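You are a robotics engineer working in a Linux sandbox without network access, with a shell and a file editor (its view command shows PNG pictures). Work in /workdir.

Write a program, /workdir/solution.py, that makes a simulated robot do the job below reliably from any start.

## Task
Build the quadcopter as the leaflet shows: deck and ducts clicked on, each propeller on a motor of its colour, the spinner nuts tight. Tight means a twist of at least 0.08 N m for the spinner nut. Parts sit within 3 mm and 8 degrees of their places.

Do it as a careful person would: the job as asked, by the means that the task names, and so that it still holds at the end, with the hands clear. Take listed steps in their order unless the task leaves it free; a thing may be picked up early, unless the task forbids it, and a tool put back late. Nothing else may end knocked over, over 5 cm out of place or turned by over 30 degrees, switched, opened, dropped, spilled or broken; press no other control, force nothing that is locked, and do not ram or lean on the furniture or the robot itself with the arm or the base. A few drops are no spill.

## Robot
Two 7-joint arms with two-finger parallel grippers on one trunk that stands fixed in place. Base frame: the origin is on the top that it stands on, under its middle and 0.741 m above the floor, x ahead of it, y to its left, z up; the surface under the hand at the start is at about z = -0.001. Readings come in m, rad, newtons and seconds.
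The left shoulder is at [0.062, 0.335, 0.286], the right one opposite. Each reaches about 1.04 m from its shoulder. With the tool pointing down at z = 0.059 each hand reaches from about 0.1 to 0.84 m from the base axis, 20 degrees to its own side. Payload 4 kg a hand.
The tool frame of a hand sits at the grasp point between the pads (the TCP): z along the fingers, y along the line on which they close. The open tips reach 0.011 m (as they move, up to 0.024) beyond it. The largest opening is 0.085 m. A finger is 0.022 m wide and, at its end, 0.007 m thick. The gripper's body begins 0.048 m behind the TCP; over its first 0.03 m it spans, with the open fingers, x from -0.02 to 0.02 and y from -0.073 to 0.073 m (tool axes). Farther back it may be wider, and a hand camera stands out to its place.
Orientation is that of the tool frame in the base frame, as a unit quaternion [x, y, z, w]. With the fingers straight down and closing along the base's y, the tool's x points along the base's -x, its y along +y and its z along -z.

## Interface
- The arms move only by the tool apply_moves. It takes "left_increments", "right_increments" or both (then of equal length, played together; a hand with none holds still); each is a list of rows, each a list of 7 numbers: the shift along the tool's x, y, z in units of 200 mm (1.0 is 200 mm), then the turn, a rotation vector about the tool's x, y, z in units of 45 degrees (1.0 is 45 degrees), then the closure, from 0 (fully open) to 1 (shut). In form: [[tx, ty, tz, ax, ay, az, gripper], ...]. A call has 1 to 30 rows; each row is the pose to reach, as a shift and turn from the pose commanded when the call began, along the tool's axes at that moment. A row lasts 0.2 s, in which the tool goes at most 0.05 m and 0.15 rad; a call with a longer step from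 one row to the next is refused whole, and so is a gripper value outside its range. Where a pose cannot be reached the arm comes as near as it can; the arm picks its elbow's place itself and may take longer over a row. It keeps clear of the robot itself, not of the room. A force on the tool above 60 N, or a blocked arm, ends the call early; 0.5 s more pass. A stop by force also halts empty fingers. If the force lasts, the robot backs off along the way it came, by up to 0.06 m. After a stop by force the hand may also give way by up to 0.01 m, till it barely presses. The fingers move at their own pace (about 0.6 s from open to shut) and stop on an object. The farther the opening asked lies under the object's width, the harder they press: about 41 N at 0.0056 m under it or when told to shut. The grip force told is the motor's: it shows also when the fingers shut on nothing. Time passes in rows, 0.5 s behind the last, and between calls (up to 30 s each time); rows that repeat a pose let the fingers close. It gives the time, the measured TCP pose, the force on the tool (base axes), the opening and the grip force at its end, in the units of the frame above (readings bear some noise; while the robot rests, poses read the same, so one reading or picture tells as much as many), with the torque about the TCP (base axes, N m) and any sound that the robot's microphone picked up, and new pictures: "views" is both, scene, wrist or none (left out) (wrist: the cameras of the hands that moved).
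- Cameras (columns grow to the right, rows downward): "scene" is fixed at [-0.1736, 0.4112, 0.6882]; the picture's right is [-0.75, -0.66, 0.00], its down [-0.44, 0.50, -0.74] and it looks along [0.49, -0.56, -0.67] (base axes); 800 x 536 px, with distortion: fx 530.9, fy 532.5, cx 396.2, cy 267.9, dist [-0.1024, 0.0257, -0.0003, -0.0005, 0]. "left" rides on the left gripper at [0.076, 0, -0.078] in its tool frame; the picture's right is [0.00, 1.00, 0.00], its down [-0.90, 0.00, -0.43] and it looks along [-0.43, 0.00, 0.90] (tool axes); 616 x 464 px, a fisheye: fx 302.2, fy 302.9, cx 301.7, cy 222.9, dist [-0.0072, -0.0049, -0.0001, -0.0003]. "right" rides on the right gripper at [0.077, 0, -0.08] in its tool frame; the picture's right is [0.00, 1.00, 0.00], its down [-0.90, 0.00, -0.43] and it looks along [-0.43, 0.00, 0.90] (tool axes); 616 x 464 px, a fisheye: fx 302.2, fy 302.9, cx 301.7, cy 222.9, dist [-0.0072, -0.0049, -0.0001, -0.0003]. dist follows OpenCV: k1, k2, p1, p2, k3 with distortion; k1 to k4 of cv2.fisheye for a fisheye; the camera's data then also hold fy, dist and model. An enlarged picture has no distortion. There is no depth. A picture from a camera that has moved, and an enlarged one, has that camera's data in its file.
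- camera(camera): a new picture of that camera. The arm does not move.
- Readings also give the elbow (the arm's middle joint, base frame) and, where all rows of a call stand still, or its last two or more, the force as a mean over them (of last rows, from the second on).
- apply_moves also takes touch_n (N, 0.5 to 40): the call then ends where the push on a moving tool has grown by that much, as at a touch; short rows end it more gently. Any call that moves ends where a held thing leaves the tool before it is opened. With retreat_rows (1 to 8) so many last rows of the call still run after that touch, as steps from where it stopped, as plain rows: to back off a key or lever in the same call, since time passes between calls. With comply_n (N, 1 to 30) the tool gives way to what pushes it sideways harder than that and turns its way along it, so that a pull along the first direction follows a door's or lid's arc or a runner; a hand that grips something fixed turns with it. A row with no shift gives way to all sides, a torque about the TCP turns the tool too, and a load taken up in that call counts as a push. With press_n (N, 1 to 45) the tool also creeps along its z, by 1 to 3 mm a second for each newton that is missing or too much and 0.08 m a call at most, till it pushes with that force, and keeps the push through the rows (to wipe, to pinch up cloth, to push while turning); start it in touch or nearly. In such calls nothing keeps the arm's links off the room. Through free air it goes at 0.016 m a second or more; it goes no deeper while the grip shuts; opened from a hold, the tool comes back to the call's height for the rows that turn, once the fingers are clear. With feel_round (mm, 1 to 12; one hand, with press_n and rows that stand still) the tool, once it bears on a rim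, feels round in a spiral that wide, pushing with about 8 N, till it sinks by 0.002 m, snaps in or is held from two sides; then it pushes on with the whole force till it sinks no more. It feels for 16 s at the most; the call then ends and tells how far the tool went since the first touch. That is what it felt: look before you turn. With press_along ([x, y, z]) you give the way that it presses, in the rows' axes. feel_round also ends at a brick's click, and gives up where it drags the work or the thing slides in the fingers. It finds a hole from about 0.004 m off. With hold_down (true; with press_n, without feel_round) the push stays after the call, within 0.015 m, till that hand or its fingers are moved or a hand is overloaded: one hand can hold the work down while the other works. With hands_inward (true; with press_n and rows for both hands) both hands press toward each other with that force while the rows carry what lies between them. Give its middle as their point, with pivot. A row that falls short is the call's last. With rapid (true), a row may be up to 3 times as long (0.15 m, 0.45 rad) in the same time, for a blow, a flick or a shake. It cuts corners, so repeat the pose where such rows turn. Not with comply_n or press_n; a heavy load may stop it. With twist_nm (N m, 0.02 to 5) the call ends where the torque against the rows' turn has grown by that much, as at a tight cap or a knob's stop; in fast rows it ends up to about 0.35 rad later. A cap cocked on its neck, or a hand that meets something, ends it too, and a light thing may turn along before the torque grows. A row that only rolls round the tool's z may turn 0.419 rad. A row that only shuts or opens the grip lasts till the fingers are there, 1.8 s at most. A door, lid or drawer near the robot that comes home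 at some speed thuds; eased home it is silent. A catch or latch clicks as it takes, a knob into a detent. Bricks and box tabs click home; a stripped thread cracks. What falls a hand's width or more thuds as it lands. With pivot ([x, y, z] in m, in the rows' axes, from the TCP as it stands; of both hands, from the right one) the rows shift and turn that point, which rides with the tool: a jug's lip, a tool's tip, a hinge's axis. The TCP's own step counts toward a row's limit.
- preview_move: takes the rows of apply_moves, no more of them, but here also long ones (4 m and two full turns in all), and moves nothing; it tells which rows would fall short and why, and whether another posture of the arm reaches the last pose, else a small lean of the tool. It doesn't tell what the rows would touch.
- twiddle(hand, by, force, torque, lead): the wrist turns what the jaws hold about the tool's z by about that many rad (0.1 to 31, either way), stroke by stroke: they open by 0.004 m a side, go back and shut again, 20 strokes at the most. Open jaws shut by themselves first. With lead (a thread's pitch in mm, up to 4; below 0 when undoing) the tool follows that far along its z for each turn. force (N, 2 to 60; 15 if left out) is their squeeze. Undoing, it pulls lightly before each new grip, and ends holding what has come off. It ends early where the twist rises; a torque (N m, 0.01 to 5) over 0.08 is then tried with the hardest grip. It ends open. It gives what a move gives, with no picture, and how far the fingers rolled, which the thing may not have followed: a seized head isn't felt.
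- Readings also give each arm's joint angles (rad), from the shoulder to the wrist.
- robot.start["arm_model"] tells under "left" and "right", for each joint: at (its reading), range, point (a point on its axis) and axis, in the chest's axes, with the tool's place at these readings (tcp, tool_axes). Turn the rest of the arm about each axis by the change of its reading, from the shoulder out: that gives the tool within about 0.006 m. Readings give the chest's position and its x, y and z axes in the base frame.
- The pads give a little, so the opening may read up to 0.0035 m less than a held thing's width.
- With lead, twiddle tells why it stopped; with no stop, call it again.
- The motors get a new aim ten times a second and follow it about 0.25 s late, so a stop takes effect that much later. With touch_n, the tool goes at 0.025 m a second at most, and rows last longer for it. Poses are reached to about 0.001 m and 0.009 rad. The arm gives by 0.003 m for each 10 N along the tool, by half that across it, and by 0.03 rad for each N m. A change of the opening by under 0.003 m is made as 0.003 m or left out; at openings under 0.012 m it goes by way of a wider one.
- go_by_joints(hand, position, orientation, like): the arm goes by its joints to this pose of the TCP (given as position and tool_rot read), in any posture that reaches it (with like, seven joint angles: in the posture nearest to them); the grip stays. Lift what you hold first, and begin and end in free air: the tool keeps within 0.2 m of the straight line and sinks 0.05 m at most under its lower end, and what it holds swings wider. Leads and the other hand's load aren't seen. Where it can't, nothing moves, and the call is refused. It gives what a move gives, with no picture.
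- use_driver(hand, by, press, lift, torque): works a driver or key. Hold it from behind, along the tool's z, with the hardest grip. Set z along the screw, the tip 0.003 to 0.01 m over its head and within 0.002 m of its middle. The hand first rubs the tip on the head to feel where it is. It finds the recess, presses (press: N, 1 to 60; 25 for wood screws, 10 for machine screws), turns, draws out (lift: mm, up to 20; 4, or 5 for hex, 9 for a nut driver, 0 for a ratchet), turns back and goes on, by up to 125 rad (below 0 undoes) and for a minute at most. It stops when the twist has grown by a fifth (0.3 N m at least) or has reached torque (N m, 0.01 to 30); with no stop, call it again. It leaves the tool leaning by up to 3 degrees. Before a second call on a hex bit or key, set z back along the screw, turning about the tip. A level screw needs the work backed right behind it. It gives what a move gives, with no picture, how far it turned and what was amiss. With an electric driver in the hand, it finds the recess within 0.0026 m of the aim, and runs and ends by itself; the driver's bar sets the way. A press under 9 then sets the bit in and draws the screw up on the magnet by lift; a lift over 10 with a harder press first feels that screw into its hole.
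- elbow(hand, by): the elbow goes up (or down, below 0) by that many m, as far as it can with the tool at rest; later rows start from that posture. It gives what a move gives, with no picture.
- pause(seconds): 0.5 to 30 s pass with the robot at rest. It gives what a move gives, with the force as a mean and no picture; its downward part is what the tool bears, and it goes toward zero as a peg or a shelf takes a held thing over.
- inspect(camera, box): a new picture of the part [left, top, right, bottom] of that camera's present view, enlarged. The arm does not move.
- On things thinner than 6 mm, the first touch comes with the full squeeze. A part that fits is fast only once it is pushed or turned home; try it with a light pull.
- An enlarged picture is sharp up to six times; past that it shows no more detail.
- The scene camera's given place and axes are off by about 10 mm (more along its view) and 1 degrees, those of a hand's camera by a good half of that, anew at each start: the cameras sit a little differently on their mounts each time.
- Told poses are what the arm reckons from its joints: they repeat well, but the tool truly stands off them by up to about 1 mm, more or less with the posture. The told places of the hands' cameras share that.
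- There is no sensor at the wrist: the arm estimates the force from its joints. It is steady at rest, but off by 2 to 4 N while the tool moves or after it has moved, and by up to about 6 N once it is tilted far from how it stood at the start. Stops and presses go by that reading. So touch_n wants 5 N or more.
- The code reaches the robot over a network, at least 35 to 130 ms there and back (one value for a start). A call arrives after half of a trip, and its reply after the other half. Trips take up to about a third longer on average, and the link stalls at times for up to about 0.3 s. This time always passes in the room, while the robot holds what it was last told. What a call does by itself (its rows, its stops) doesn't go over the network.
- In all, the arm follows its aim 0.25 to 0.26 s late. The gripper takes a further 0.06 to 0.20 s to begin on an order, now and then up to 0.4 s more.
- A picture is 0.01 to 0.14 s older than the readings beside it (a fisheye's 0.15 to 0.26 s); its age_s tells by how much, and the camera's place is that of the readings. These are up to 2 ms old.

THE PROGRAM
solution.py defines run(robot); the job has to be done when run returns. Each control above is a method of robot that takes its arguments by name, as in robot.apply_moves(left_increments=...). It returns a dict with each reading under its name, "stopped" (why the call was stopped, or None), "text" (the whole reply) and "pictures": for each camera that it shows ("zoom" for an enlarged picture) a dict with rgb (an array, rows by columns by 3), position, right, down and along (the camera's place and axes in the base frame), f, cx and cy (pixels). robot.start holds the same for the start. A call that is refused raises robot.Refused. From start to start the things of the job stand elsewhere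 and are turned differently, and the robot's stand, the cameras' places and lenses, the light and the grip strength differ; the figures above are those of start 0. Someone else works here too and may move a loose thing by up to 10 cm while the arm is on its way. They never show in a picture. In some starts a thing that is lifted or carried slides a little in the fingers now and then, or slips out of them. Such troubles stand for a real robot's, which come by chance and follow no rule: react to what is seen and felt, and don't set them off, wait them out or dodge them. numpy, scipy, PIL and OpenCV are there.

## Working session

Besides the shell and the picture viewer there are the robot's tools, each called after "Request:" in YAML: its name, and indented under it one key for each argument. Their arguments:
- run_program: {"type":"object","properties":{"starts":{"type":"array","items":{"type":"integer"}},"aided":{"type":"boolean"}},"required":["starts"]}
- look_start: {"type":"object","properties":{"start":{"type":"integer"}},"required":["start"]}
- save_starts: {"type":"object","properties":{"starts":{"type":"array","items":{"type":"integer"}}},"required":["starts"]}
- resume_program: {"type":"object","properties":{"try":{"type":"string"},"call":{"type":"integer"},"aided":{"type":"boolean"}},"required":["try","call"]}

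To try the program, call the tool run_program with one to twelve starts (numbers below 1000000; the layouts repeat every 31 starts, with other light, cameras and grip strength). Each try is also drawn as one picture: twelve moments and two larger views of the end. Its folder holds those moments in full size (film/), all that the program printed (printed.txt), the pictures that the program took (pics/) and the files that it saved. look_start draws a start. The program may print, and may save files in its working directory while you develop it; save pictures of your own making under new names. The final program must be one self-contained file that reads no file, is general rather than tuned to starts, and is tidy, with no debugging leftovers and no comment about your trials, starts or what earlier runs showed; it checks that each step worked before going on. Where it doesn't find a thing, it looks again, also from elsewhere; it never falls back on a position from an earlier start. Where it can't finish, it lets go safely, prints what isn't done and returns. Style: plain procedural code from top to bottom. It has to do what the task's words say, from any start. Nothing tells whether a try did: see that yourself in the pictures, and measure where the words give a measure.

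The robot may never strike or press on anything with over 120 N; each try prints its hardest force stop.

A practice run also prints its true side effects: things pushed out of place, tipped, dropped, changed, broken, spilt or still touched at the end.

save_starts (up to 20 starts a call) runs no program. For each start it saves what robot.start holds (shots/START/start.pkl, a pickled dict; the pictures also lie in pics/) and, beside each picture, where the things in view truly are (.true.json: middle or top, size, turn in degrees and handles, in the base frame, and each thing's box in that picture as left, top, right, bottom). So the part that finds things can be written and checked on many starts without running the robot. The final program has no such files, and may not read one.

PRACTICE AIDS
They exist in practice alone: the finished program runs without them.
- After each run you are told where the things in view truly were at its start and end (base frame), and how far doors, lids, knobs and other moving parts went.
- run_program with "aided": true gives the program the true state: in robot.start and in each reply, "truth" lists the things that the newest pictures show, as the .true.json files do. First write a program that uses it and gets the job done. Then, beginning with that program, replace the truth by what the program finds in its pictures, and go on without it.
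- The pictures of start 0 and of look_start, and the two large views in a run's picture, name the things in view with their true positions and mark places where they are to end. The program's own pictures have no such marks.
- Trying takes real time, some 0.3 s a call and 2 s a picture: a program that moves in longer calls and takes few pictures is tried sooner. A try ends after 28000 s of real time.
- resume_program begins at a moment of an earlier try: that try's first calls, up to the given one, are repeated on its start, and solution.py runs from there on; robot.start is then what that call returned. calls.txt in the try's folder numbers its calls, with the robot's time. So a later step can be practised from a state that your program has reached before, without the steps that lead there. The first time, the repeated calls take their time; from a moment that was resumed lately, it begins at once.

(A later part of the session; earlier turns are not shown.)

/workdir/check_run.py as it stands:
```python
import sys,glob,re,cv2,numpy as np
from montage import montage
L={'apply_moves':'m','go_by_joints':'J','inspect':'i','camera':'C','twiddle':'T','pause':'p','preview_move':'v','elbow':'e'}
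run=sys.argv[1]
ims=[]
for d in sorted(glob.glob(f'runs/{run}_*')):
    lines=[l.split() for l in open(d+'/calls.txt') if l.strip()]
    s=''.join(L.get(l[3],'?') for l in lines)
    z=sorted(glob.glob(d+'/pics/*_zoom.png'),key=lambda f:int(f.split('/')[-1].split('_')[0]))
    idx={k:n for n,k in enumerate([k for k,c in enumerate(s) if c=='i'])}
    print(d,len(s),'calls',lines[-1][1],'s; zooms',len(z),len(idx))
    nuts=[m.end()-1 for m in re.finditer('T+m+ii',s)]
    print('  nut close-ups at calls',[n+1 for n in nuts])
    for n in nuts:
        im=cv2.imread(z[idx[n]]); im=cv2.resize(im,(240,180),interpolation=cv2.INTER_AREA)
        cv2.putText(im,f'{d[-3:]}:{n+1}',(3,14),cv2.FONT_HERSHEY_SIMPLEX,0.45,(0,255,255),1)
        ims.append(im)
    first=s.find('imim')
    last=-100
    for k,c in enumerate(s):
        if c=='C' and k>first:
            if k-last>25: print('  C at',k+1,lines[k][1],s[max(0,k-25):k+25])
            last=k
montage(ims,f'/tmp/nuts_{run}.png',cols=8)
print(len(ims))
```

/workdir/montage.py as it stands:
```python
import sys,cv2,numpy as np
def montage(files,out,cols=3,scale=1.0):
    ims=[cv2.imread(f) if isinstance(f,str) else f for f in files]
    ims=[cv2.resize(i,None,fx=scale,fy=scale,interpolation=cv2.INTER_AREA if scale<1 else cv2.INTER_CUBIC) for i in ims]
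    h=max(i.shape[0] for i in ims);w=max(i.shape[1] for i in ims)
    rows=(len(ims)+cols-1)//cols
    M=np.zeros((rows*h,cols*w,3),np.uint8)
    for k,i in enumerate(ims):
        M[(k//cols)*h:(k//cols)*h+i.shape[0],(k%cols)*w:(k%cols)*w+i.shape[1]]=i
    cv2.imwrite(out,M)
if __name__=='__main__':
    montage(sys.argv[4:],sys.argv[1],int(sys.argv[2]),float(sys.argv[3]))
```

View /tmp/ev051.png

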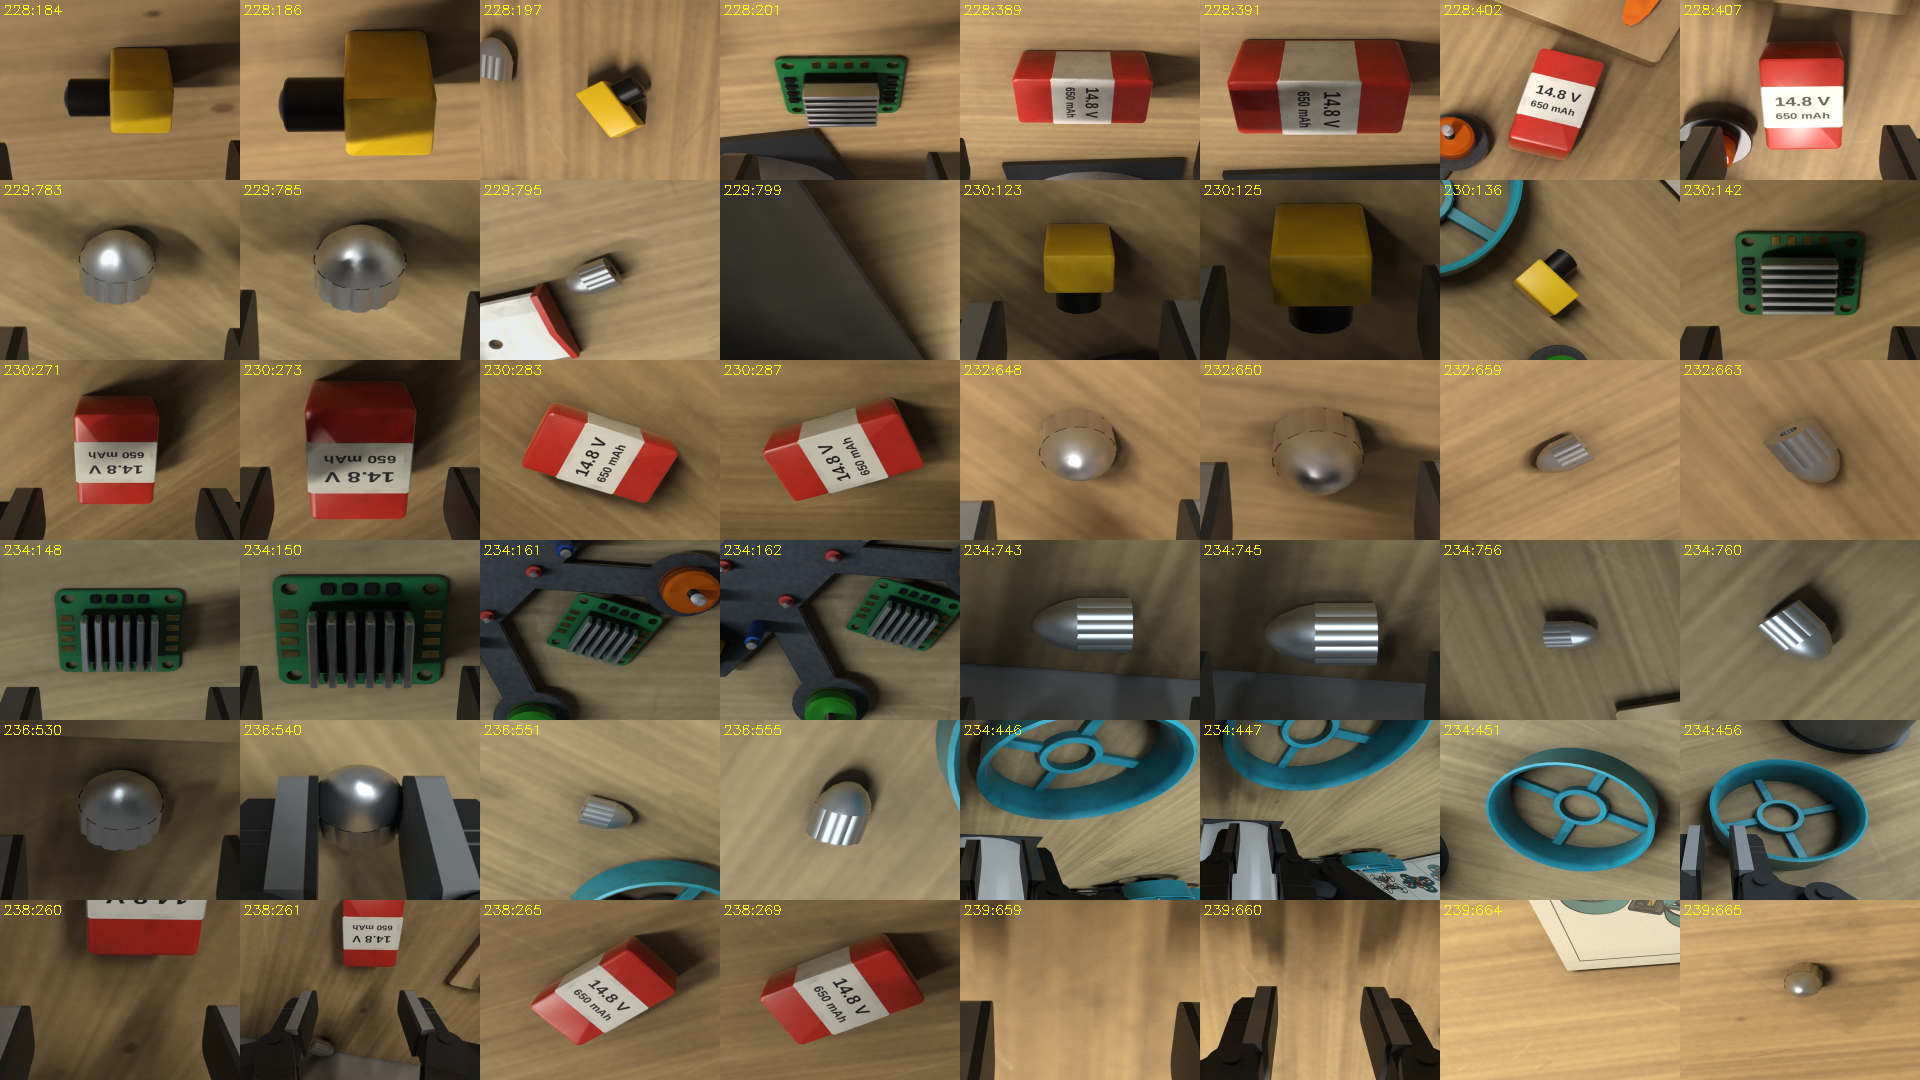

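View /tmp/n233.png

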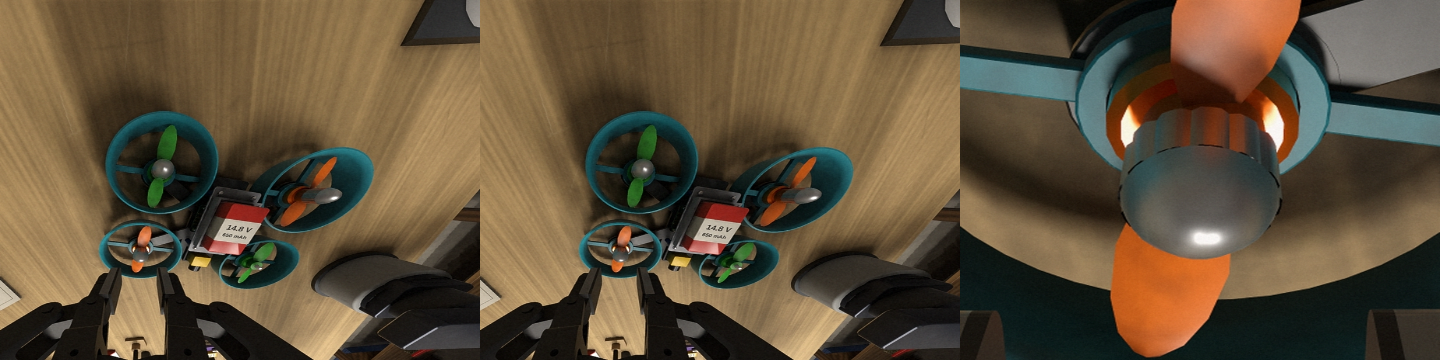

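View /workdir/runs/051_start228/film.png

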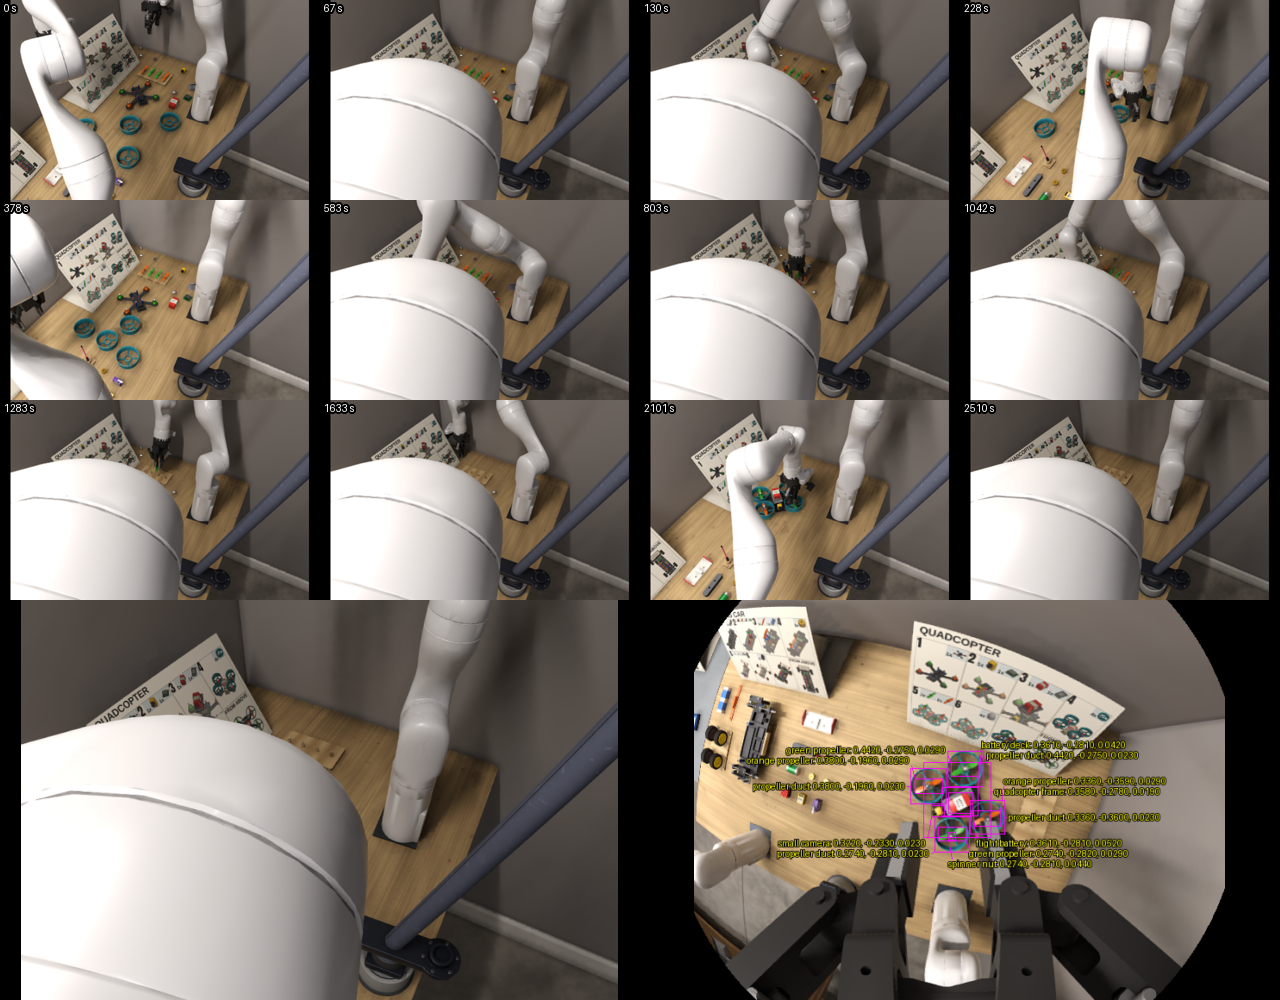

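```bash
cd /workdir && python3 - <<'EOF'
import glob,re,cv2,numpy as np
from montage import montage
L={'apply_moves':'m','go_by_joints':'J','inspect':'i','camera':'C','twiddle':'T','pause':'p','preview_move':'v','elbow':'e'}
d='runs/051_start228'
lines=[l.split() for l in open(d+'/calls.txt') if l.strip()]
s=''.join(L.get(l[3],'?') for l in lines)
z=sorted(glob.glob(d+'/pics/*_zoom.png'),key=lambda f:int(f.split('/')[-1].split('_')[0]))
ks=[k for k,c in enumerate(s) if c=='i']
ims=[]
for n,k in enumerate(ks):
    if 235<k<385:
        im=cv2.resize(cv2.imread(z[n]),(240,180),interpolation=cv2.INTER_AREA)
        cv2.putText(im,f'{k+1}',(3,14),cv2.FONT_HERSHEY_SIMPLEX,0.45,(0,255,255),1); ims.append(im)
montage(ims,'/tmp/b228.png',cols=8); print(len(ims))
EOF
```

```text
43
```

View /tmp/b228.png

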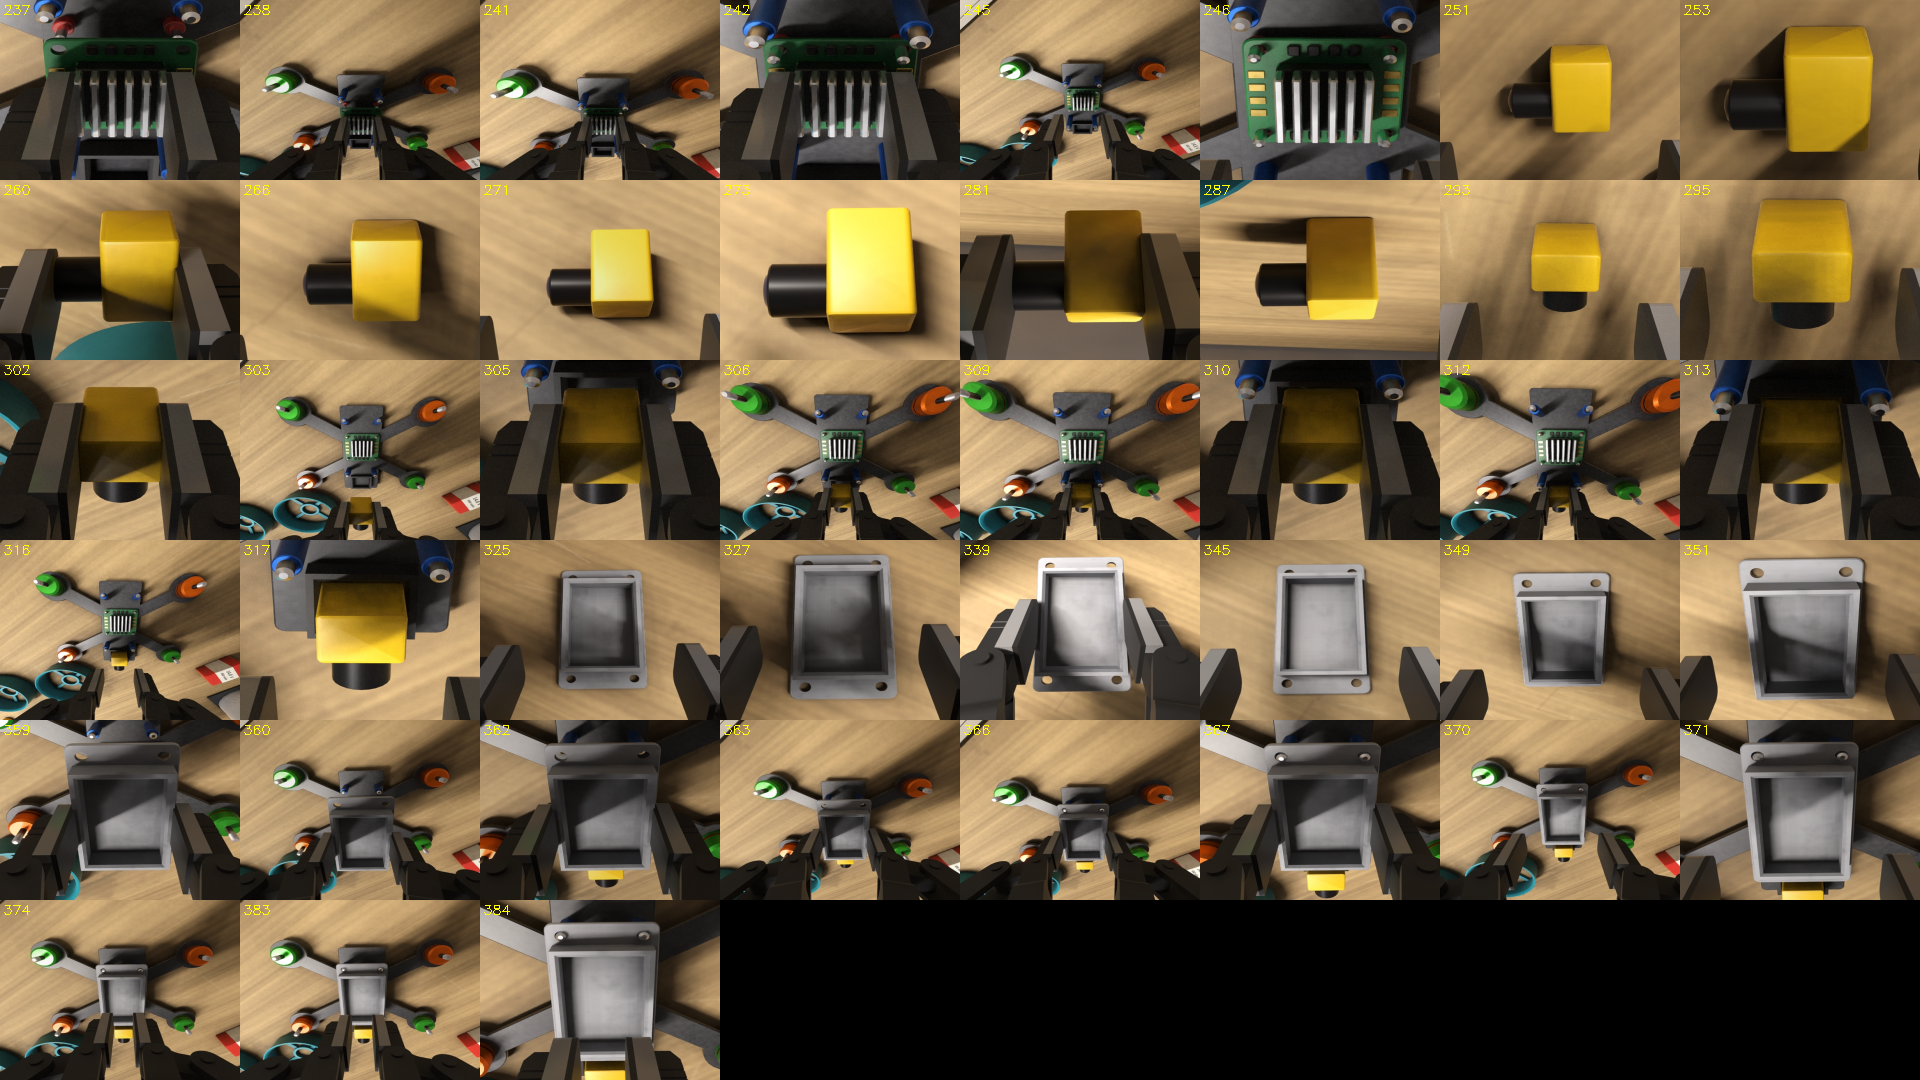

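Request:
run_program:
  starts: [240,241,242,243,244,245,246]

```text
start 240: the program ran to its end; ended at 2193 s after 812 calls; force stops 0; side effects: none; picture: runs/052_start240/film.png
truly, at the start (base frame, m): quadcopter frame middle [0.343, -0.21, 0.02], turned 43.0 degrees; flight board middle [0.168, -0.331, 0.005], turned 1.0 degrees; small camera middle [0.361, -0.468, 0.012], turned 59.0 degrees; flight battery middle [0.491, -0.486, 0.012], turned -77.0 degrees; orange propeller middle [0.346, -0.381, 0.018], turned -88.0 degrees; green propeller middle [0.388, -0.379, 0.018], turned -88.0 degrees; green propeller middle [0.43, -0.378, 0.018], turned -88.0 degrees; orange propeller middle [0.472, -0.377, 0.018], turned -88.0 degrees; battery deck middle [0.11, -0.456, 0.005], turned 64.0 degrees; propeller duct middle [0.241, 0.117, 0.011], turned 137.0 degrees; propeller duct middle [0.106, -0.169, 0.011], turned -97.0 degrees; propeller duct middle [0.514, 0.118, 0.011], turned -72.0 degrees; propeller duct middle [0.44, -0.037, 0.011], turned -92.0 degrees; spinner nut middle [0.49, -0.302, 0.006], turned 155.0 degrees; spinner nut middle [0.56, -0.436, 0.006], turned 148.0 degrees; spinner nut middle [0.484, -0.127, 0.006], turned 70.0 degrees
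truly, at the end (base frame, m): quadcopter frame middle [0.344, -0.204, 0.02], turned 37.0 degrees; flight board middle [0.341, -0.2, 0.021], turned -143.0 degrees; small camera middle [0.378, -0.25, 0.024], turned 37.0 degrees; flight battery middle [0.342, -0.201, 0.053], turned -143.0 degrees; orange propeller middle [0.319, -0.284, 0.029], turned -54.0 degrees; green propeller middle [0.428, -0.203, 0.029], turned 127.0 degrees; green propeller middle [0.259, -0.204, 0.029], turned 127.0 degrees; orange propeller middle [0.368, -0.123, 0.029], turned -53.0 degrees; battery deck middle [0.341, -0.201, 0.043], turned 37.0 degrees; propeller duct middle [0.428, -0.203, 0.023], turned -143.0 degrees; propeller duct middle [0.259, -0.204, 0.023], turned -54.0 degrees; propeller duct middle [0.319, -0.285, 0.023], turned 37.0 degrees; propeller duct middle [0.368, -0.123, 0.023], turned 127.0 degrees; spinner nut middle [0.259, -0.204, 0.044], turned -170.0 degrees; spinner nut middle [0.368, -0.123, 0.044], turned 8.0 degrees; spinner nut middle [0.319, -0.285, 0.044], turned -98.0 degrees
The quadcopter is built.

start 241: the program ran to its end; ended at 2067 s after 776 calls; force stops 0; side effects: none; picture: runs/052_start241/film.png
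truly, at the start (base frame, m): quadcopter frame middle [0.289, -0.094, 0.018], turned 179.0 degrees; flight board middle [0.109, -0.436, 0.003], turned 180.0 degrees; small camera middle [0.346, -0.393, 0.01], turned -37.0 degrees; flight battery middle [0.211, -0.198, 0.01], turned -80.0 degrees; orange propeller middle [0.294, -0.315, 0.016], turned -90.0 degrees; green propeller middle [0.336, -0.315, 0.016], turned -90.0 degrees; green propeller middle [0.378, -0.314, 0.016], turned -90.0 degrees; orange propeller middle [0.42, -0.314, 0.016], turned -90.0 degrees; battery deck middle [0.179, -0.344, 0.003], turned -47.0 degrees; propeller duct middle [0.187, 0.111, 0.01], turned 52.0 degrees; propeller duct middle [0.079, -0.155, 0.01], turned 131.0 degrees; propeller duct middle [0.341, 0.181, 0.01], turned -111.0 degrees; propeller duct middle [0.353, 0.047, 0.01], turned -71.0 degrees; spinner nut middle [0.407, -0.187, 0.004], turned -166.0 degrees; spinner nut middle [0.469, -0.06, 0.004], turned 30.0 degrees; spinner nut middle [0.407, -0.15, 0.004], turned -172.0 degrees
truly, at the end (base frame, m): quadcopter frame middle [0.289, -0.089, 0.018], turned 174.0 degrees; flight board middle [0.289, -0.092, 0.019], turned -6.0 degrees; small camera middle [0.295, -0.031, 0.022], turned 174.0 degrees; flight battery middle [0.289, -0.093, 0.051], turned 174.0 degrees; orange propeller middle [0.216, -0.131, 0.027], turned 85.0 degrees; green propeller middle [0.351, -0.145, 0.027], turned 84.0 degrees; green propeller middle [0.226, -0.032, 0.027], turned -96.0 degrees; orange propeller middle [0.361, -0.046, 0.027], turned 84.0 degrees; battery deck middle [0.288, -0.093, 0.041], turned 174.0 degrees; propeller duct middle [0.351, -0.145, 0.022], turned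 83.0 degrees; propeller duct middle [0.362, -0.046, 0.022], turned 84.0 degrees; propeller duct middle [0.226, -0.032, 0.022], turned 174.0 degrees; propeller duct middle [0.216, -0.131, 0.022], turned -7.0 degrees; spinner nut middle [0.216, -0.131, 0.043], turned -65.0 degrees; spinner nut middle [0.226, -0.032, 0.043], turned 44.0 degrees; spinner nut middle [0.351, -0.145, 0.043], turned -140.0 degrees
The quadcopter is built.

start 242: the program ran to its end; ended at 2561 s after 1024 calls; force stops 0; side effects: none; picture: runs/052_start242/film.png
truly, at the start (base frame, m): quadcopter frame middle [0.167, -0.551, 0.019], turned -114.0 degrees; flight board middle [-0.03, -0.621, 0.004], turned 50.0 degrees; small camera middle [0.081, -0.839, 0.011], turned -58.0 degrees; flight battery middle [0.039, -0.679, 0.011], turned -99.0 degrees; orange propeller middle [0.121, -0.709, 0.017], turned -107.0 degrees; green propeller middle [0.161, -0.722, 0.017], turned -107.0 degrees; green propeller middle [0.201, -0.734, 0.017], turned -107.0 degrees; orange propeller middle [0.241, -0.746, 0.017], turned -107.0 degrees; battery deck middle [-0.147, -0.585, 0.004], turned -98.0 degrees; propeller duct middle [0.127, -0.22, 0.01], turned -124.0 degrees; propeller duct middle [-0.063, -0.441, 0.01], turned -164.0 degrees; propeller duct middle [0.263, -0.244, 0.01], turned -139.0 degrees; propeller duct middle [0.203, -0.387, 0.01], turned -18.0 degrees; spinner nut middle [0.334, -0.821, 0.005], turned -57.0 degrees; spinner nut middle [0.116, -0.8, 0.005], turned -94.0 degrees; spinner nut middle [0.278, -0.579, 0.005], turned -179.0 degrees
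truly, at the end (base frame, m): quadcopter frame middle [-0.018, -0.664, 0.019], turned 147.0 degrees; flight board middle [-0.02, -0.668, 0.02], turned 147.0 degrees; small camera middle [0.014, -0.616, 0.023], turned 147.0 degrees; flight battery middle [-0.02, -0.668, 0.052], turned 147.0 degrees; orange propeller middle [-0.102, -0.669, 0.028], turned -124.0 degrees; green propeller middle [0.012, -0.743, 0.028], turned 56.0 degrees; green propeller middle [-0.047, -0.585, 0.028], turned 56.0 degrees; orange propeller middle [0.067, -0.66, 0.028], turned -123.0 degrees; battery deck middle [-0.02, -0.667, 0.042], turned -33.0 degrees; propeller duct middle [0.067, -0.66, 0.023], turned 147.0 degrees; propeller duct middle [-0.047, -0.585, 0.023], turned -123.0 degrees; propeller duct middle [0.012, -0.743, 0.023], turned 147.0 degrees; propeller duct middle [-0.102, -0.668, 0.023], turned 56.0 degrees; spinner nut middle [0.067, -0.66, 0.043], turned 40.0 degrees; spinner nut middle [0.012, -0.743, 0.043], turned 173.0 degrees; spinner nut middle [-0.102, -0.668, 0.043], turned 2.0 degrees
The quadcopter is built.

start 243: the program ran to its end; ended at 1941 s after 736 calls; force stops 0; side effects: none; picture: runs/052_start243/film.png
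truly, at the start (base frame, m): quadcopter frame middle [0.194, -0.136, 0.016], turned 96.0 degrees; flight board middle [0.366, -0.081, 0.001], turned -57.0 degrees; small camera middle [0.43, -0.111, 0.008], turned 1.0 degrees; flight battery middle [0.149, -0.276, 0.008], turned -51.0 degrees; orange propeller middle [0.435, -0.299, 0.015], turned -96.0 degrees; green propeller middle [0.477, -0.303, 0.015], turned -96.0 degrees; green propeller middle [0.518, -0.307, 0.015], turned -96.0 degrees; orange propeller middle [0.56, -0.311, 0.015], turned -96.0 degrees; battery deck middle [0.321, -0.319, 0.001], turned -42.0 degrees; propeller duct middle [0.256, 0.199, 0.008], turned -120.0 degrees; propeller duct middle [0.142, 0.018, 0.008], turned -95.0 degrees; propeller duct middle [0.407, 0.189, 0.008], turned -81.0 degrees; propeller duct middle [0.333, 0.031, 0.008], turned 3.0 degrees; spinner nut middle [0.417, 0.058, 0.003], turned -151.0 degrees; spinner nut middle [0.541, -0.398, 0.003], turned 27.0 degrees; spinner nut middle [0.343, -0.242, 0.003], turned -1.0 degrees
truly, at the end (base frame, m): quadcopter frame middle [0.221, -0.135, 0.016], turned 135.0 degrees; flight board middle [0.218, -0.138, 0.017], turned -46.0 degrees; small camera middle [0.261, -0.094, 0.02], turned 135.0 degrees; flight battery middle [0.218, -0.138, 0.05], turned -45.0 degrees; orange propeller middle [0.304, -0.148, 0.026], turned -135.0 degrees; green propeller middle [0.208, -0.052, 0.026], turned -135.0 degrees; green propeller middle [0.233, -0.219, 0.026], turned -135.0 degrees; orange propeller middle [0.137, -0.122, 0.026], turned -135.0 degrees; battery deck middle [0.218, -0.138, 0.04], turned -45.0 degrees; propeller duct middle [0.208, -0.052, 0.02], turned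 135.0 degrees; propeller duct middle [0.304, -0.148, 0.02], turned -135.0 degrees; propeller duct middle [0.233, -0.218, 0.02], turned 44.0 degrees; propeller duct middle [0.137, -0.122, 0.02], turned 45.0 degrees; spinner nut middle [0.233, -0.218, 0.041], turned 66.0 degrees; spinner nut middle [0.208, -0.052, 0.041], turned 121.0 degrees; spinner nut middle [0.137, -0.122, 0.041], turned 156.0 degrees
The quadcopter is built.

start 244: the program ran to its end; ended at 2059 s after 761 calls; force stops 0; side effects: none; picture: runs/052_start244/film.png
truly, at the start (base frame, m): quadcopter frame middle [0.294, -0.108, 0.021], turned -162.0 degrees; flight board middle [0.594, -0.353, 0.006], turned -91.0 degrees; small camera middle [0.404, -0.397, 0.013], turned -118.0 degrees; flight battery middle [0.129, -0.131, 0.013], turned -12.0 degrees; orange propeller middle [0.36, -0.275, 0.019], turned -90.0 degrees; green propeller middle [0.402, -0.275, 0.019], turned -90.0 degrees; green propeller middle [0.444, -0.275, 0.019], turned -90.0 degrees; orange propeller middle [0.486, -0.275, 0.019], turned -90.0 degrees; battery deck middle [0.247, -0.304, 0.006], turned 60.0 degrees; propeller duct middle [0.203, 0.093, 0.012], turned 85.0 degrees; propeller duct middle [0.379, 0.095, 0.012], turned -65.0 degrees; propeller duct middle [0.479, 0.263, 0.012], turned 25.0 degrees; propeller duct middle [0.476, -0.064, 0.012], turned 111.0 degrees; spinner nut middle [0.551, -0.225, 0.007], turned 153.0 degrees; spinner nut middle [0.673, -0.352, 0.007], turned -134.0 degrees; spinner nut middle [0.483, -0.152, 0.007], turned -47.0 degrees
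truly, at the end (base frame, m): quadcopter frame middle [0.297, -0.106, 0.021], turned -168.0 degrees; flight board middle [0.297, -0.11, 0.022], turned -169.0 degrees; small camera middle [0.285, -0.05, 0.025], turned -168.0 degrees; flight battery middle [0.298, -0.11, 0.054], turned 12.0 degrees; orange propeller middle [0.24, -0.169, 0.03], turned -78.0 degrees; green propeller middle [0.373, -0.141, 0.03], turned -78.0 degrees; green propeller middle [0.22, -0.071, 0.03], turned 100.0 degrees; orange propeller middle [0.353, -0.043, 0.03], turned 100.0 degrees; battery deck middle [0.297, -0.11, 0.044], turned 12.0 degrees; propeller duct middle [0.24, -0.168, 0.024], turned 101.0 degrees; propeller duct middle [0.353, -0.043, 0.024], turned -168.0 degrees; propeller duct middle [0.373, -0.141, 0.024], turned -168.0 degrees; propeller duct middle [0.22, -0.07, 0.024], turned 101.0 degrees; spinner nut middle [0.373, -0.141, 0.045], turned -69.0 degrees; spinner nut middle [0.22, -0.07, 0.045], turned 155.0 degrees; spinner nut middle [0.353, -0.043, 0.045], turned -144.0 degrees
The quadcopter is built.

start 245: the program ran to its end; ended at 2106 s after 789 calls; force stops 2, the hardest at 60 N; side effects: none; picture: runs/052_start245/film.png
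truly, at the start (base frame, m): quadcopter frame middle [0.366, -0.048, 0.017], turned -71.0 degrees; flight board middle [0.237, -0.091, 0.002], turned 14.0 degrees; small camera middle [0.405, -0.183, 0.009], turned -31.0 degrees; flight battery middle [0.543, -0.358, 0.009], turned 99.0 degrees; orange propeller middle [0.318, -0.338, 0.015], turned -55.0 degrees; green propeller middle [0.352, -0.314, 0.015], turned -55.0 degrees; green propeller middle [0.386, -0.29, 0.015], turned -55.0 degrees; orange propeller middle [0.42, -0.265, 0.015], turned -55.0 degrees; battery deck middle [0.13, -0.124, 0.002], turned 70.0 degrees; propeller duct middle [0.135, 0.21, 0.008], turned 26.0 degrees; propeller duct middle [0.191, 0.015, 0.008], turned 101.0 degrees; propeller duct middle [0.459, 0.291, 0.008], turned -143.0 degrees; propeller duct middle [0.314, 0.13, 0.008], turned 72.0 degrees; spinner nut middle [0.262, -0.151, 0.003], turned -173.0 degrees; spinner nut middle [0.485, -0.105, 0.003], turned -71.0 degrees; spinner nut middle [0.487, -0.213, 0.003], turned 2.0 degrees
truly, at the end (base frame, m): quadcopter frame middle [0.367, -0.039, 0.017], turned -78.0 degrees; flight board middle [0.371, -0.038, 0.018], turned 102.0 degrees; small camera middle [0.311, -0.05, 0.021], turned -78.0 degrees; flight battery middle [0.371, -0.037, 0.05], turned 102.0 degrees; orange propeller middle [0.304, 0.017, 0.026], turned 11.0 degrees; green propeller middle [0.332, -0.115, 0.026], turned 13.0 degrees; green propeller middle [0.401, 0.038, 0.026], turned -168.0 degrees; orange propeller middle [0.43, -0.094, 0.026], turned -169.0 degrees; battery deck middle [0.371, -0.038, 0.04], turned 102.0 degrees; propeller duct middle [0.303, 0.017, 0.021], turned -78.0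 degrees; propeller duct middle [0.332, -0.116, 0.021], turned 101.0 degrees; propeller duct middle [0.43, -0.095, 0.021], turned 13.0 degrees; propeller duct middle [0.401, 0.038, 0.021], turned -79.0 degrees; spinner nut middle [0.401, 0.038, 0.041], turned -148.0 degrees; spinner nut middle [0.43, -0.095, 0.041], turned 101.0 degrees; spinner nut middle [0.303, 0.017, 0.041], turned -50.0 degrees
The quadcopter is built.

start 246: the program ran to its end; ended at 2267 s after 852 calls; force stops 0; side effects: none; picture: runs/052_start246/film.png
truly, at the start (base frame, m): quadcopter frame middle [0.311, -0.263, 0.016], turned -88.0 degrees; flight board middle [0.081, -0.415, 0.001], turned 141.0 degrees; small camera middle [0.344, -0.567, 0.008], turned -144.0 degrees; flight battery middle [0.426, -0.589, 0.008], turned 27.0 degrees; orange propeller middle [0.276, -0.476, 0.015], turned -87.0 degrees; green propeller middle [0.318, -0.474, 0.015], turned -87.0 degrees; green propeller middle [0.36, -0.472, 0.015], turned -87.0 degrees; orange propeller middle [0.402, -0.47, 0.015], turned -87.0 degrees; battery deck middle [0.279, -0.587, 0.001], turned -13.0 degrees; propeller duct middle [0.237, 0.007, 0.008], turned 119.0 degrees; propeller duct middle [0.159, -0.219, 0.008], turned 97.0 degrees; propeller duct middle [0.414, 0.071, 0.008], turned -145.0 degrees; propeller duct middle [0.378, -0.101, 0.008], turned -82.0 degrees; spinner nut middle [0.363, -0.378, 0.002], turned -47.0 degrees; spinner nut middle [0.171, -0.374, 0.002], turned 34.0 degrees; spinner nut middle [0.292, -0.406, 0.002], turned 2.0 degrees
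truly, at the end (base frame, m): quadcopter frame middle [0.318, -0.258, 0.016], turned -95.0 degrees; flight board middle [0.322, -0.258, 0.017], turned 85.0 degrees; small camera middle [0.261, -0.252, 0.02], turned -95.0 degrees; flight battery middle [0.323, -0.258, 0.049], turned -95.0 degrees; orange propeller middle [0.274, -0.185, 0.026], turned -5.0 degrees; green propeller middle [0.262, -0.321, 0.026], turned -5.0 degrees; green propeller middle [0.374, -0.194, 0.026], turned 174.0 degrees; orange propeller middle [0.362, -0.33, 0.026], turned -7.0 degrees; battery deck middle [0.322, -0.258, 0.039], turned -95.0 degrees; propeller duct middle [0.362, -0.33, 0.02], turned 175.0 degrees; propeller duct middle [0.262, -0.321, 0.02], turned 176.0 degrees; propeller duct middle [0.374, -0.194, 0.02], turned 175.0 degrees; propeller duct middle [0.274, -0.185, 0.02], turned -95.0 degrees; spinner nut middle [0.374, -0.194, 0.041], turned 39.0 degrees; spinner nut middle [0.262, -0.321, 0.041], turned -106.0 degrees; spinner nut middle [0.362, -0.33, 0.041], turned -84.0 degrees
The quadcopter is built.
```

```bash
cd /workdir && sed -i "s/'T+m+ii'/'T+m+(?:ip)*ii'/" check_run.py && python3 check_run.py 052 && python3 - <<'EOF'
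L={'apply_moves':'m','go_by_joints':'J','inspect':'i','camera':'C','twiddle':'T','pause':'p','preview_move':'v','elbow':'e'}
for st in (245,242):
    lines=[l.split() for l in open(f'runs/052_start{st}/calls.txt') if l.strip()]
    s=''.join(L.get(l[3],'?') for l in lines)
    print(st,[l for l in lines if len(l)>4][:5])
    for k in range(0,len(s),100): print(f'{k+1:4d}',s[k:k+100])
EOF
grep -n "^def " solution.py | sed -n 60,200p
```

```text
runs/052_start240 811 calls 2193.2 s; zooms 253 253
  nut close-ups at calls [633, 687, 738, 809]
  C at 107 219.8 JJiJJiJJiJJmJimimmmmJJmJmCiJmCiJmJJJimimmmmJJJJiim
runs/052_start241 772 calls 2066.5 s; zooms 253 253
  nut close-ups at calls [623, 651, 700, 771]
runs/052_start242 1020 calls 2561.3 s; zooms 291 291
  nut close-ups at calls [796, 871, 944, 1018]
runs/052_start243 736 calls 1940.5 s; zooms 256 256
  nut close-ups at calls [569, 619, 668, 735]
  C at 226 402.1 immiimJimmmmmmmmiimJJiiJmCimJimimmmmJJiimiimmiimmi
runs/052_start244 759 calls 2058.7 s; zooms 246 246
  nut close-ups at calls [546, 598, 706, 758]
  C at 632 1446.1 mmJJJimmmmmiJmJimimmmmmJmCiJmCiJmJimimmmmJJJimmmmm
runs/052_start245 785 calls 2105.7 s; zooms 255 255
  nut close-ups at calls [550, 601, 668, 784]
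  C at 691 1750.5 miiJmJimimmmmmmJimJJJmmmmCmJJimimmmmmmJimimmmmmmJi
runs/052_start246 849 calls 2267.4 s; zooms 260 260
  nut close-ups at calls [661, 690, 768, 847]
  C at 118 255.8 JiJiJiJJiJiJmJimimmmmJmJmCiimJimimmmmJJJJJimmmmmiJ
  C at 710 1663.4 TTmmiiJmJJJimimmmmJJJmJJmCiJmJJipimimmmmJJJJipimmm
28
245 []
   1 mmJJJJJCJCJCJmCiiiiiiJmCiiiiiiiiiJmCiiiiiiJmCJmCiJmCJJmCJJmCJJJiJiJiJiJJiJJJiJJmCiJmCiJmCiJmCiJmCiJJ
 101 iJiJiJiJJiJJiJmJimimmmmJJiimiimmiimiimmiiJmJJimimmmmJJiimiimmiimmiimJJJimimmmmJJiimiimmiimmiimJimmmm
 201 mmmipiiJmJimimmmmJJiipimiimmiimmiimJimmmmmmiimJJimimmmmJJJimmmmmimJJJimimmmmJJiimiimmiimmiimJJimmmmm
 301 mmiimJJJimimmmmJJiimiimmiimmiimJJimmmmmmmiimJJimimmmmJJiimiimmiimmiimJJimmmmmmmiiJmJimimmmmJJiimiimm
 401 iimmiimJJimmmmmmiimJJimimmmmJJiimiimmiimmiimJJimimmmmJJiimiimmiimmiimJJimimmmmJJiimiimmiimmiimJJipim
 501 immmmJJiipimiimmiimmiimJJimimmmmJJiimiimmiiTTTmmiimJJJimimmmmJJJJJimmmmmimJJimimmmmJJiimiimmiiTTTmmi
 601 iJmJimimmmmJJJimmmmmiJmJimimmmmJJimmmmmimJJimimmmmJJiimiimmiiTTTmmiiJmJimimmmmmmJimJJJmmmmCmJJimimmm
 701 mmmJimimmmmmmJimimmmmJJJimmmmmiiJmJimimmmmJJJJJimmmmmiJJJmJimimmmmJJiimiimmiiTTTmmiiJ
242 []
   1 mmJJJCJCJCJmCiiiiiiiiiiiiiiiiiiiiiiiiiJmCiiJmCiiiJJJmCiiiJmCJJJmCJJJmCJmCJmCJJiJiJiJiJJiJJiJJmCiJJJJ
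 101 mCiJmCiJJJmCiiJJmCJJmCimJJimimmmmJJJimmmmmimJJJJimimmmmJJJimmmmmimJJJJimimmmmJJJimmmmmimJJJipipimimm
 201 mmJJJiimiimmiimmiimJJJJimimmmmJJJJiimiimmiimmiimJJJimimmmmJJiimiimmiimmiimJimmmmmmmiimJJJJimimmmmJJJ
 301 JiimiimmiimmiimJimmmmmmiimJJimimmmmJJJimmmmmimJJJimimmmmJJJiimiimmiimmiimJJimmmmmmiimJJJJimimmmmJJJJ
 401 immmmmimJJJJJimimmmmJJJiimiimmiimmiimJJimmmmmmmiimJJJJJivmivmmmmmmJJJimimmmmJJJJJimmmmmimJJimimmmmJJ
 501 JJiimiimmiimmiimJJimmmmmmmiimJJJJivmivmmmmmmJJJJJJimmJJJJJJivmmJivmivmmmmmmJJJJJivmivmmmmJJJJJJimmmm
 601 mimJJJJimimmmmJJJiimiimmiimmiimJJimmmmmmiipimJJimimmmmJJiimiimmiimmiimJJimimmmmJJiimiimmiimmiimJJimi
 701 mmmmJJiimiimmiimmiimJJimmJimimmmmJJiimiimmiimmiimJJimimmmmJJJimmmmmimJJimimmmmJJiimiimmiiTTTmmiimJJJ
 801 imimmmmJJJJimmmmmimJJJimimmmmJJJJJimmmmmimJJJimimmmmJJJiimiimmiiTTTmmiimJJJJimimmmmJJimmmmmimJJJimim
 901 mmmJJJJJimmmmmimJJJimimmmmJJiimiimmiiTTTmmiimJJimimmmmJJJimmmmmimJJJJimimmmmJJJJJimmmmmimJJJJimimmmm
1001 JJiimiimmiiTTTmmiiJJ
688:def joints_of(hand):
692:def other_hand(hand):
696:def told_pose(picture):
701:def set_up(robot):
729:def forward(hand, joints):
743:def shoulder_of(hand):
748:def in_reach(hand, pose):
753:def rough_postures(hand, pose):
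767:def limits_of(hand):
771:def posture(hand, pose, like=None, swivel=0.0):
796:def pointing(yaw, tilt=0.0):
803:def tip_reach(opening):
808:def hand_balls(opening):
824:def balls_on_tool(tools, opening, load=None):
836:def balls_on_links(hand, joints):
850:def arm_balls(hand, joints, opening):
856:def distance_to(model, pose, points):
869:def stand_model():
881:def middle_of(thing, pose=None):
885:def on_map(values, points):
889:def walls(height=0.0):
895:def room_distance(points):
907:def room_round(hand, points, sizes, ignore, berth, rival_joints, floor):
929:def hand_room(hand, tools, opening, load=None, ignore=(), berth=1.0, rival_joints=None, floor=0.0):
940:def arm_room(hand, joints, berth=1.0, rival_joints=None):
949:def free_posture(hand, poses, berth=1.0):
960:def clear_posture(hand, poses, opening, load=None, ignore=(), berth=1.0):
967:def can_glide(hand, pose, ignore=()):
974:def between(a, b):
978:def detours(hand, ends):
994:def find_route(hand, goal):
1041:def track_aim(hand, aim=None):
1054:def rows_for(hand, poses):
1061:def meets_body(hand, pose):
1066:def send(hand, poses, **options):
1077:def glide(hand, pose, step=15.0, **options):
1086:def arrive(hand, pose, step=8.0):
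1090:def set_opening(hand, opening):
1096:def note_contact(hand, heading):
1107:def swing(hand, joints, pose=None):
1130:def travel(hand, pose, *onward):
1140:def park(hand):
1150:def gripper_model(opening):
1161:def camera_at(hand, tool):
1168:def balance(hand, picture):
1179:def new_view(hand, box=None):
1196:def close_up(hand, points, margin):
1208:def portrait(hand, model, pose, margin):
1214:def things_of(name, *states):
1219:def move_thing(thing, pose):
1227:def model_of(name):
1244:def neighbours(thing, place):
1253:def turned(name, pose, rotvec):
1259:def at_rest(name, pose, table):
1270:def has_fallen(name, spot):
1276:def agrees(found, least=0.52):
1280:def loosened(name, found, view, others):
1294:def sight(hand, thing, reach):
1314:def sight_load(hand):
1337:def solve_mount(sightings, pose):
1358:def calibrate(hand, thing):
1394:def grown(mask, margin):
1401:def without_specks(mask, least):
1406:def unhidden(hand, camera, points, joints):
1420:def chart(view):
1437:def shadow_of(view, model, pose):
1450:def covered_cells(view):
1458:def room_axes(rim):
1467:def extremes(pick, lanes, values, mask, default):
1474:def draw_map():
1512:def candidates(view, name):
1538:def askew_rests(facts):
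1548:def is_taken(name, place):
1552:def recognise(view, thing, spot, reach=8, askew=False):
1587:def still_there(hand, thing, reach):
1596:def envelope(name):
1602:def wide_view(hand):
1613:def take_stock(hand):
1625:def look_at(spot, distance, twist=0.0):
1657:def place_of(thing):
1661:def confirm():
1672:def sweep(twist, whole):
1689:def look_for(thing, place, distance):
1706:def look_round(thing):
1713:def find_lost():
1726:def reconsider(hand):
1739:def add_holder():
1753:def survey():
1785:def tips_on(grip, approach, floors, offset):
1811:def holds(thing, source, target, seating):
1852:def stations(grasp):
1857:def strain(hand, thing, pose, hold, opening):
1868:def ways_to_pick(thing, target, seating):
1885:def plan_seating(thing, seat):
1900:def fixed_distance(points):
1908:def reaches_of(points):
1912:def ease_of(points):
1918:def table_spots(stride, room):
1924:def motors_at(pose):
1928:def in_the_way(name, pose, finger_room=24):
1943:def workable(site):
1957:def building_sites(away):
1975:def free_spots(thing, hands):
1996:def plan_setting(thing, ways, targets):
2006:def plan_shift(thing, rest, suits, ways=None):
2022:def next_rests(thing):
2033:def can_stand_up(thing):
2037:def plan_handier(thing, suits):
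2048:def holding(hand):
2054:def let_go(hand, state, play=10.0, back=45.0):
2067:def grasp_at(hand, thing, hold):
2076:def take_hold(thing, plan):
2107:def lift(hand):
2118:def set_down(hand, target):
2145:def can_work(hand, poses, opening, ignore=()):
2151:def roll_out(nut):
2177:def slide_leaflet():
2199:def height_over(hand, seat):
2204:def sight_frame(hand, reach):
2211:def keep_to_frame(hand):
2225:def insert(hand, seat):
2255:def press_home(name, seat):
2281:def tighten(hand):
2295:def put_away(hand):
2313:def relocate(thing, plan):
2323:def settle_frame(away=0):
2341:def clear_away(thing):
2350:def distance_over(thing, place):
2358:def check_seat(hand, thing, seat):
2377:def make_fast(hand, thing, seat):
2398:def seat_under(thing, seat):
2409:def mount(thing, plan):
2428:def make_room(parts):
2455:def clear_middle():
2462:def advance(jobs):
2502:def build(steps):
2513:def run(robot):
```

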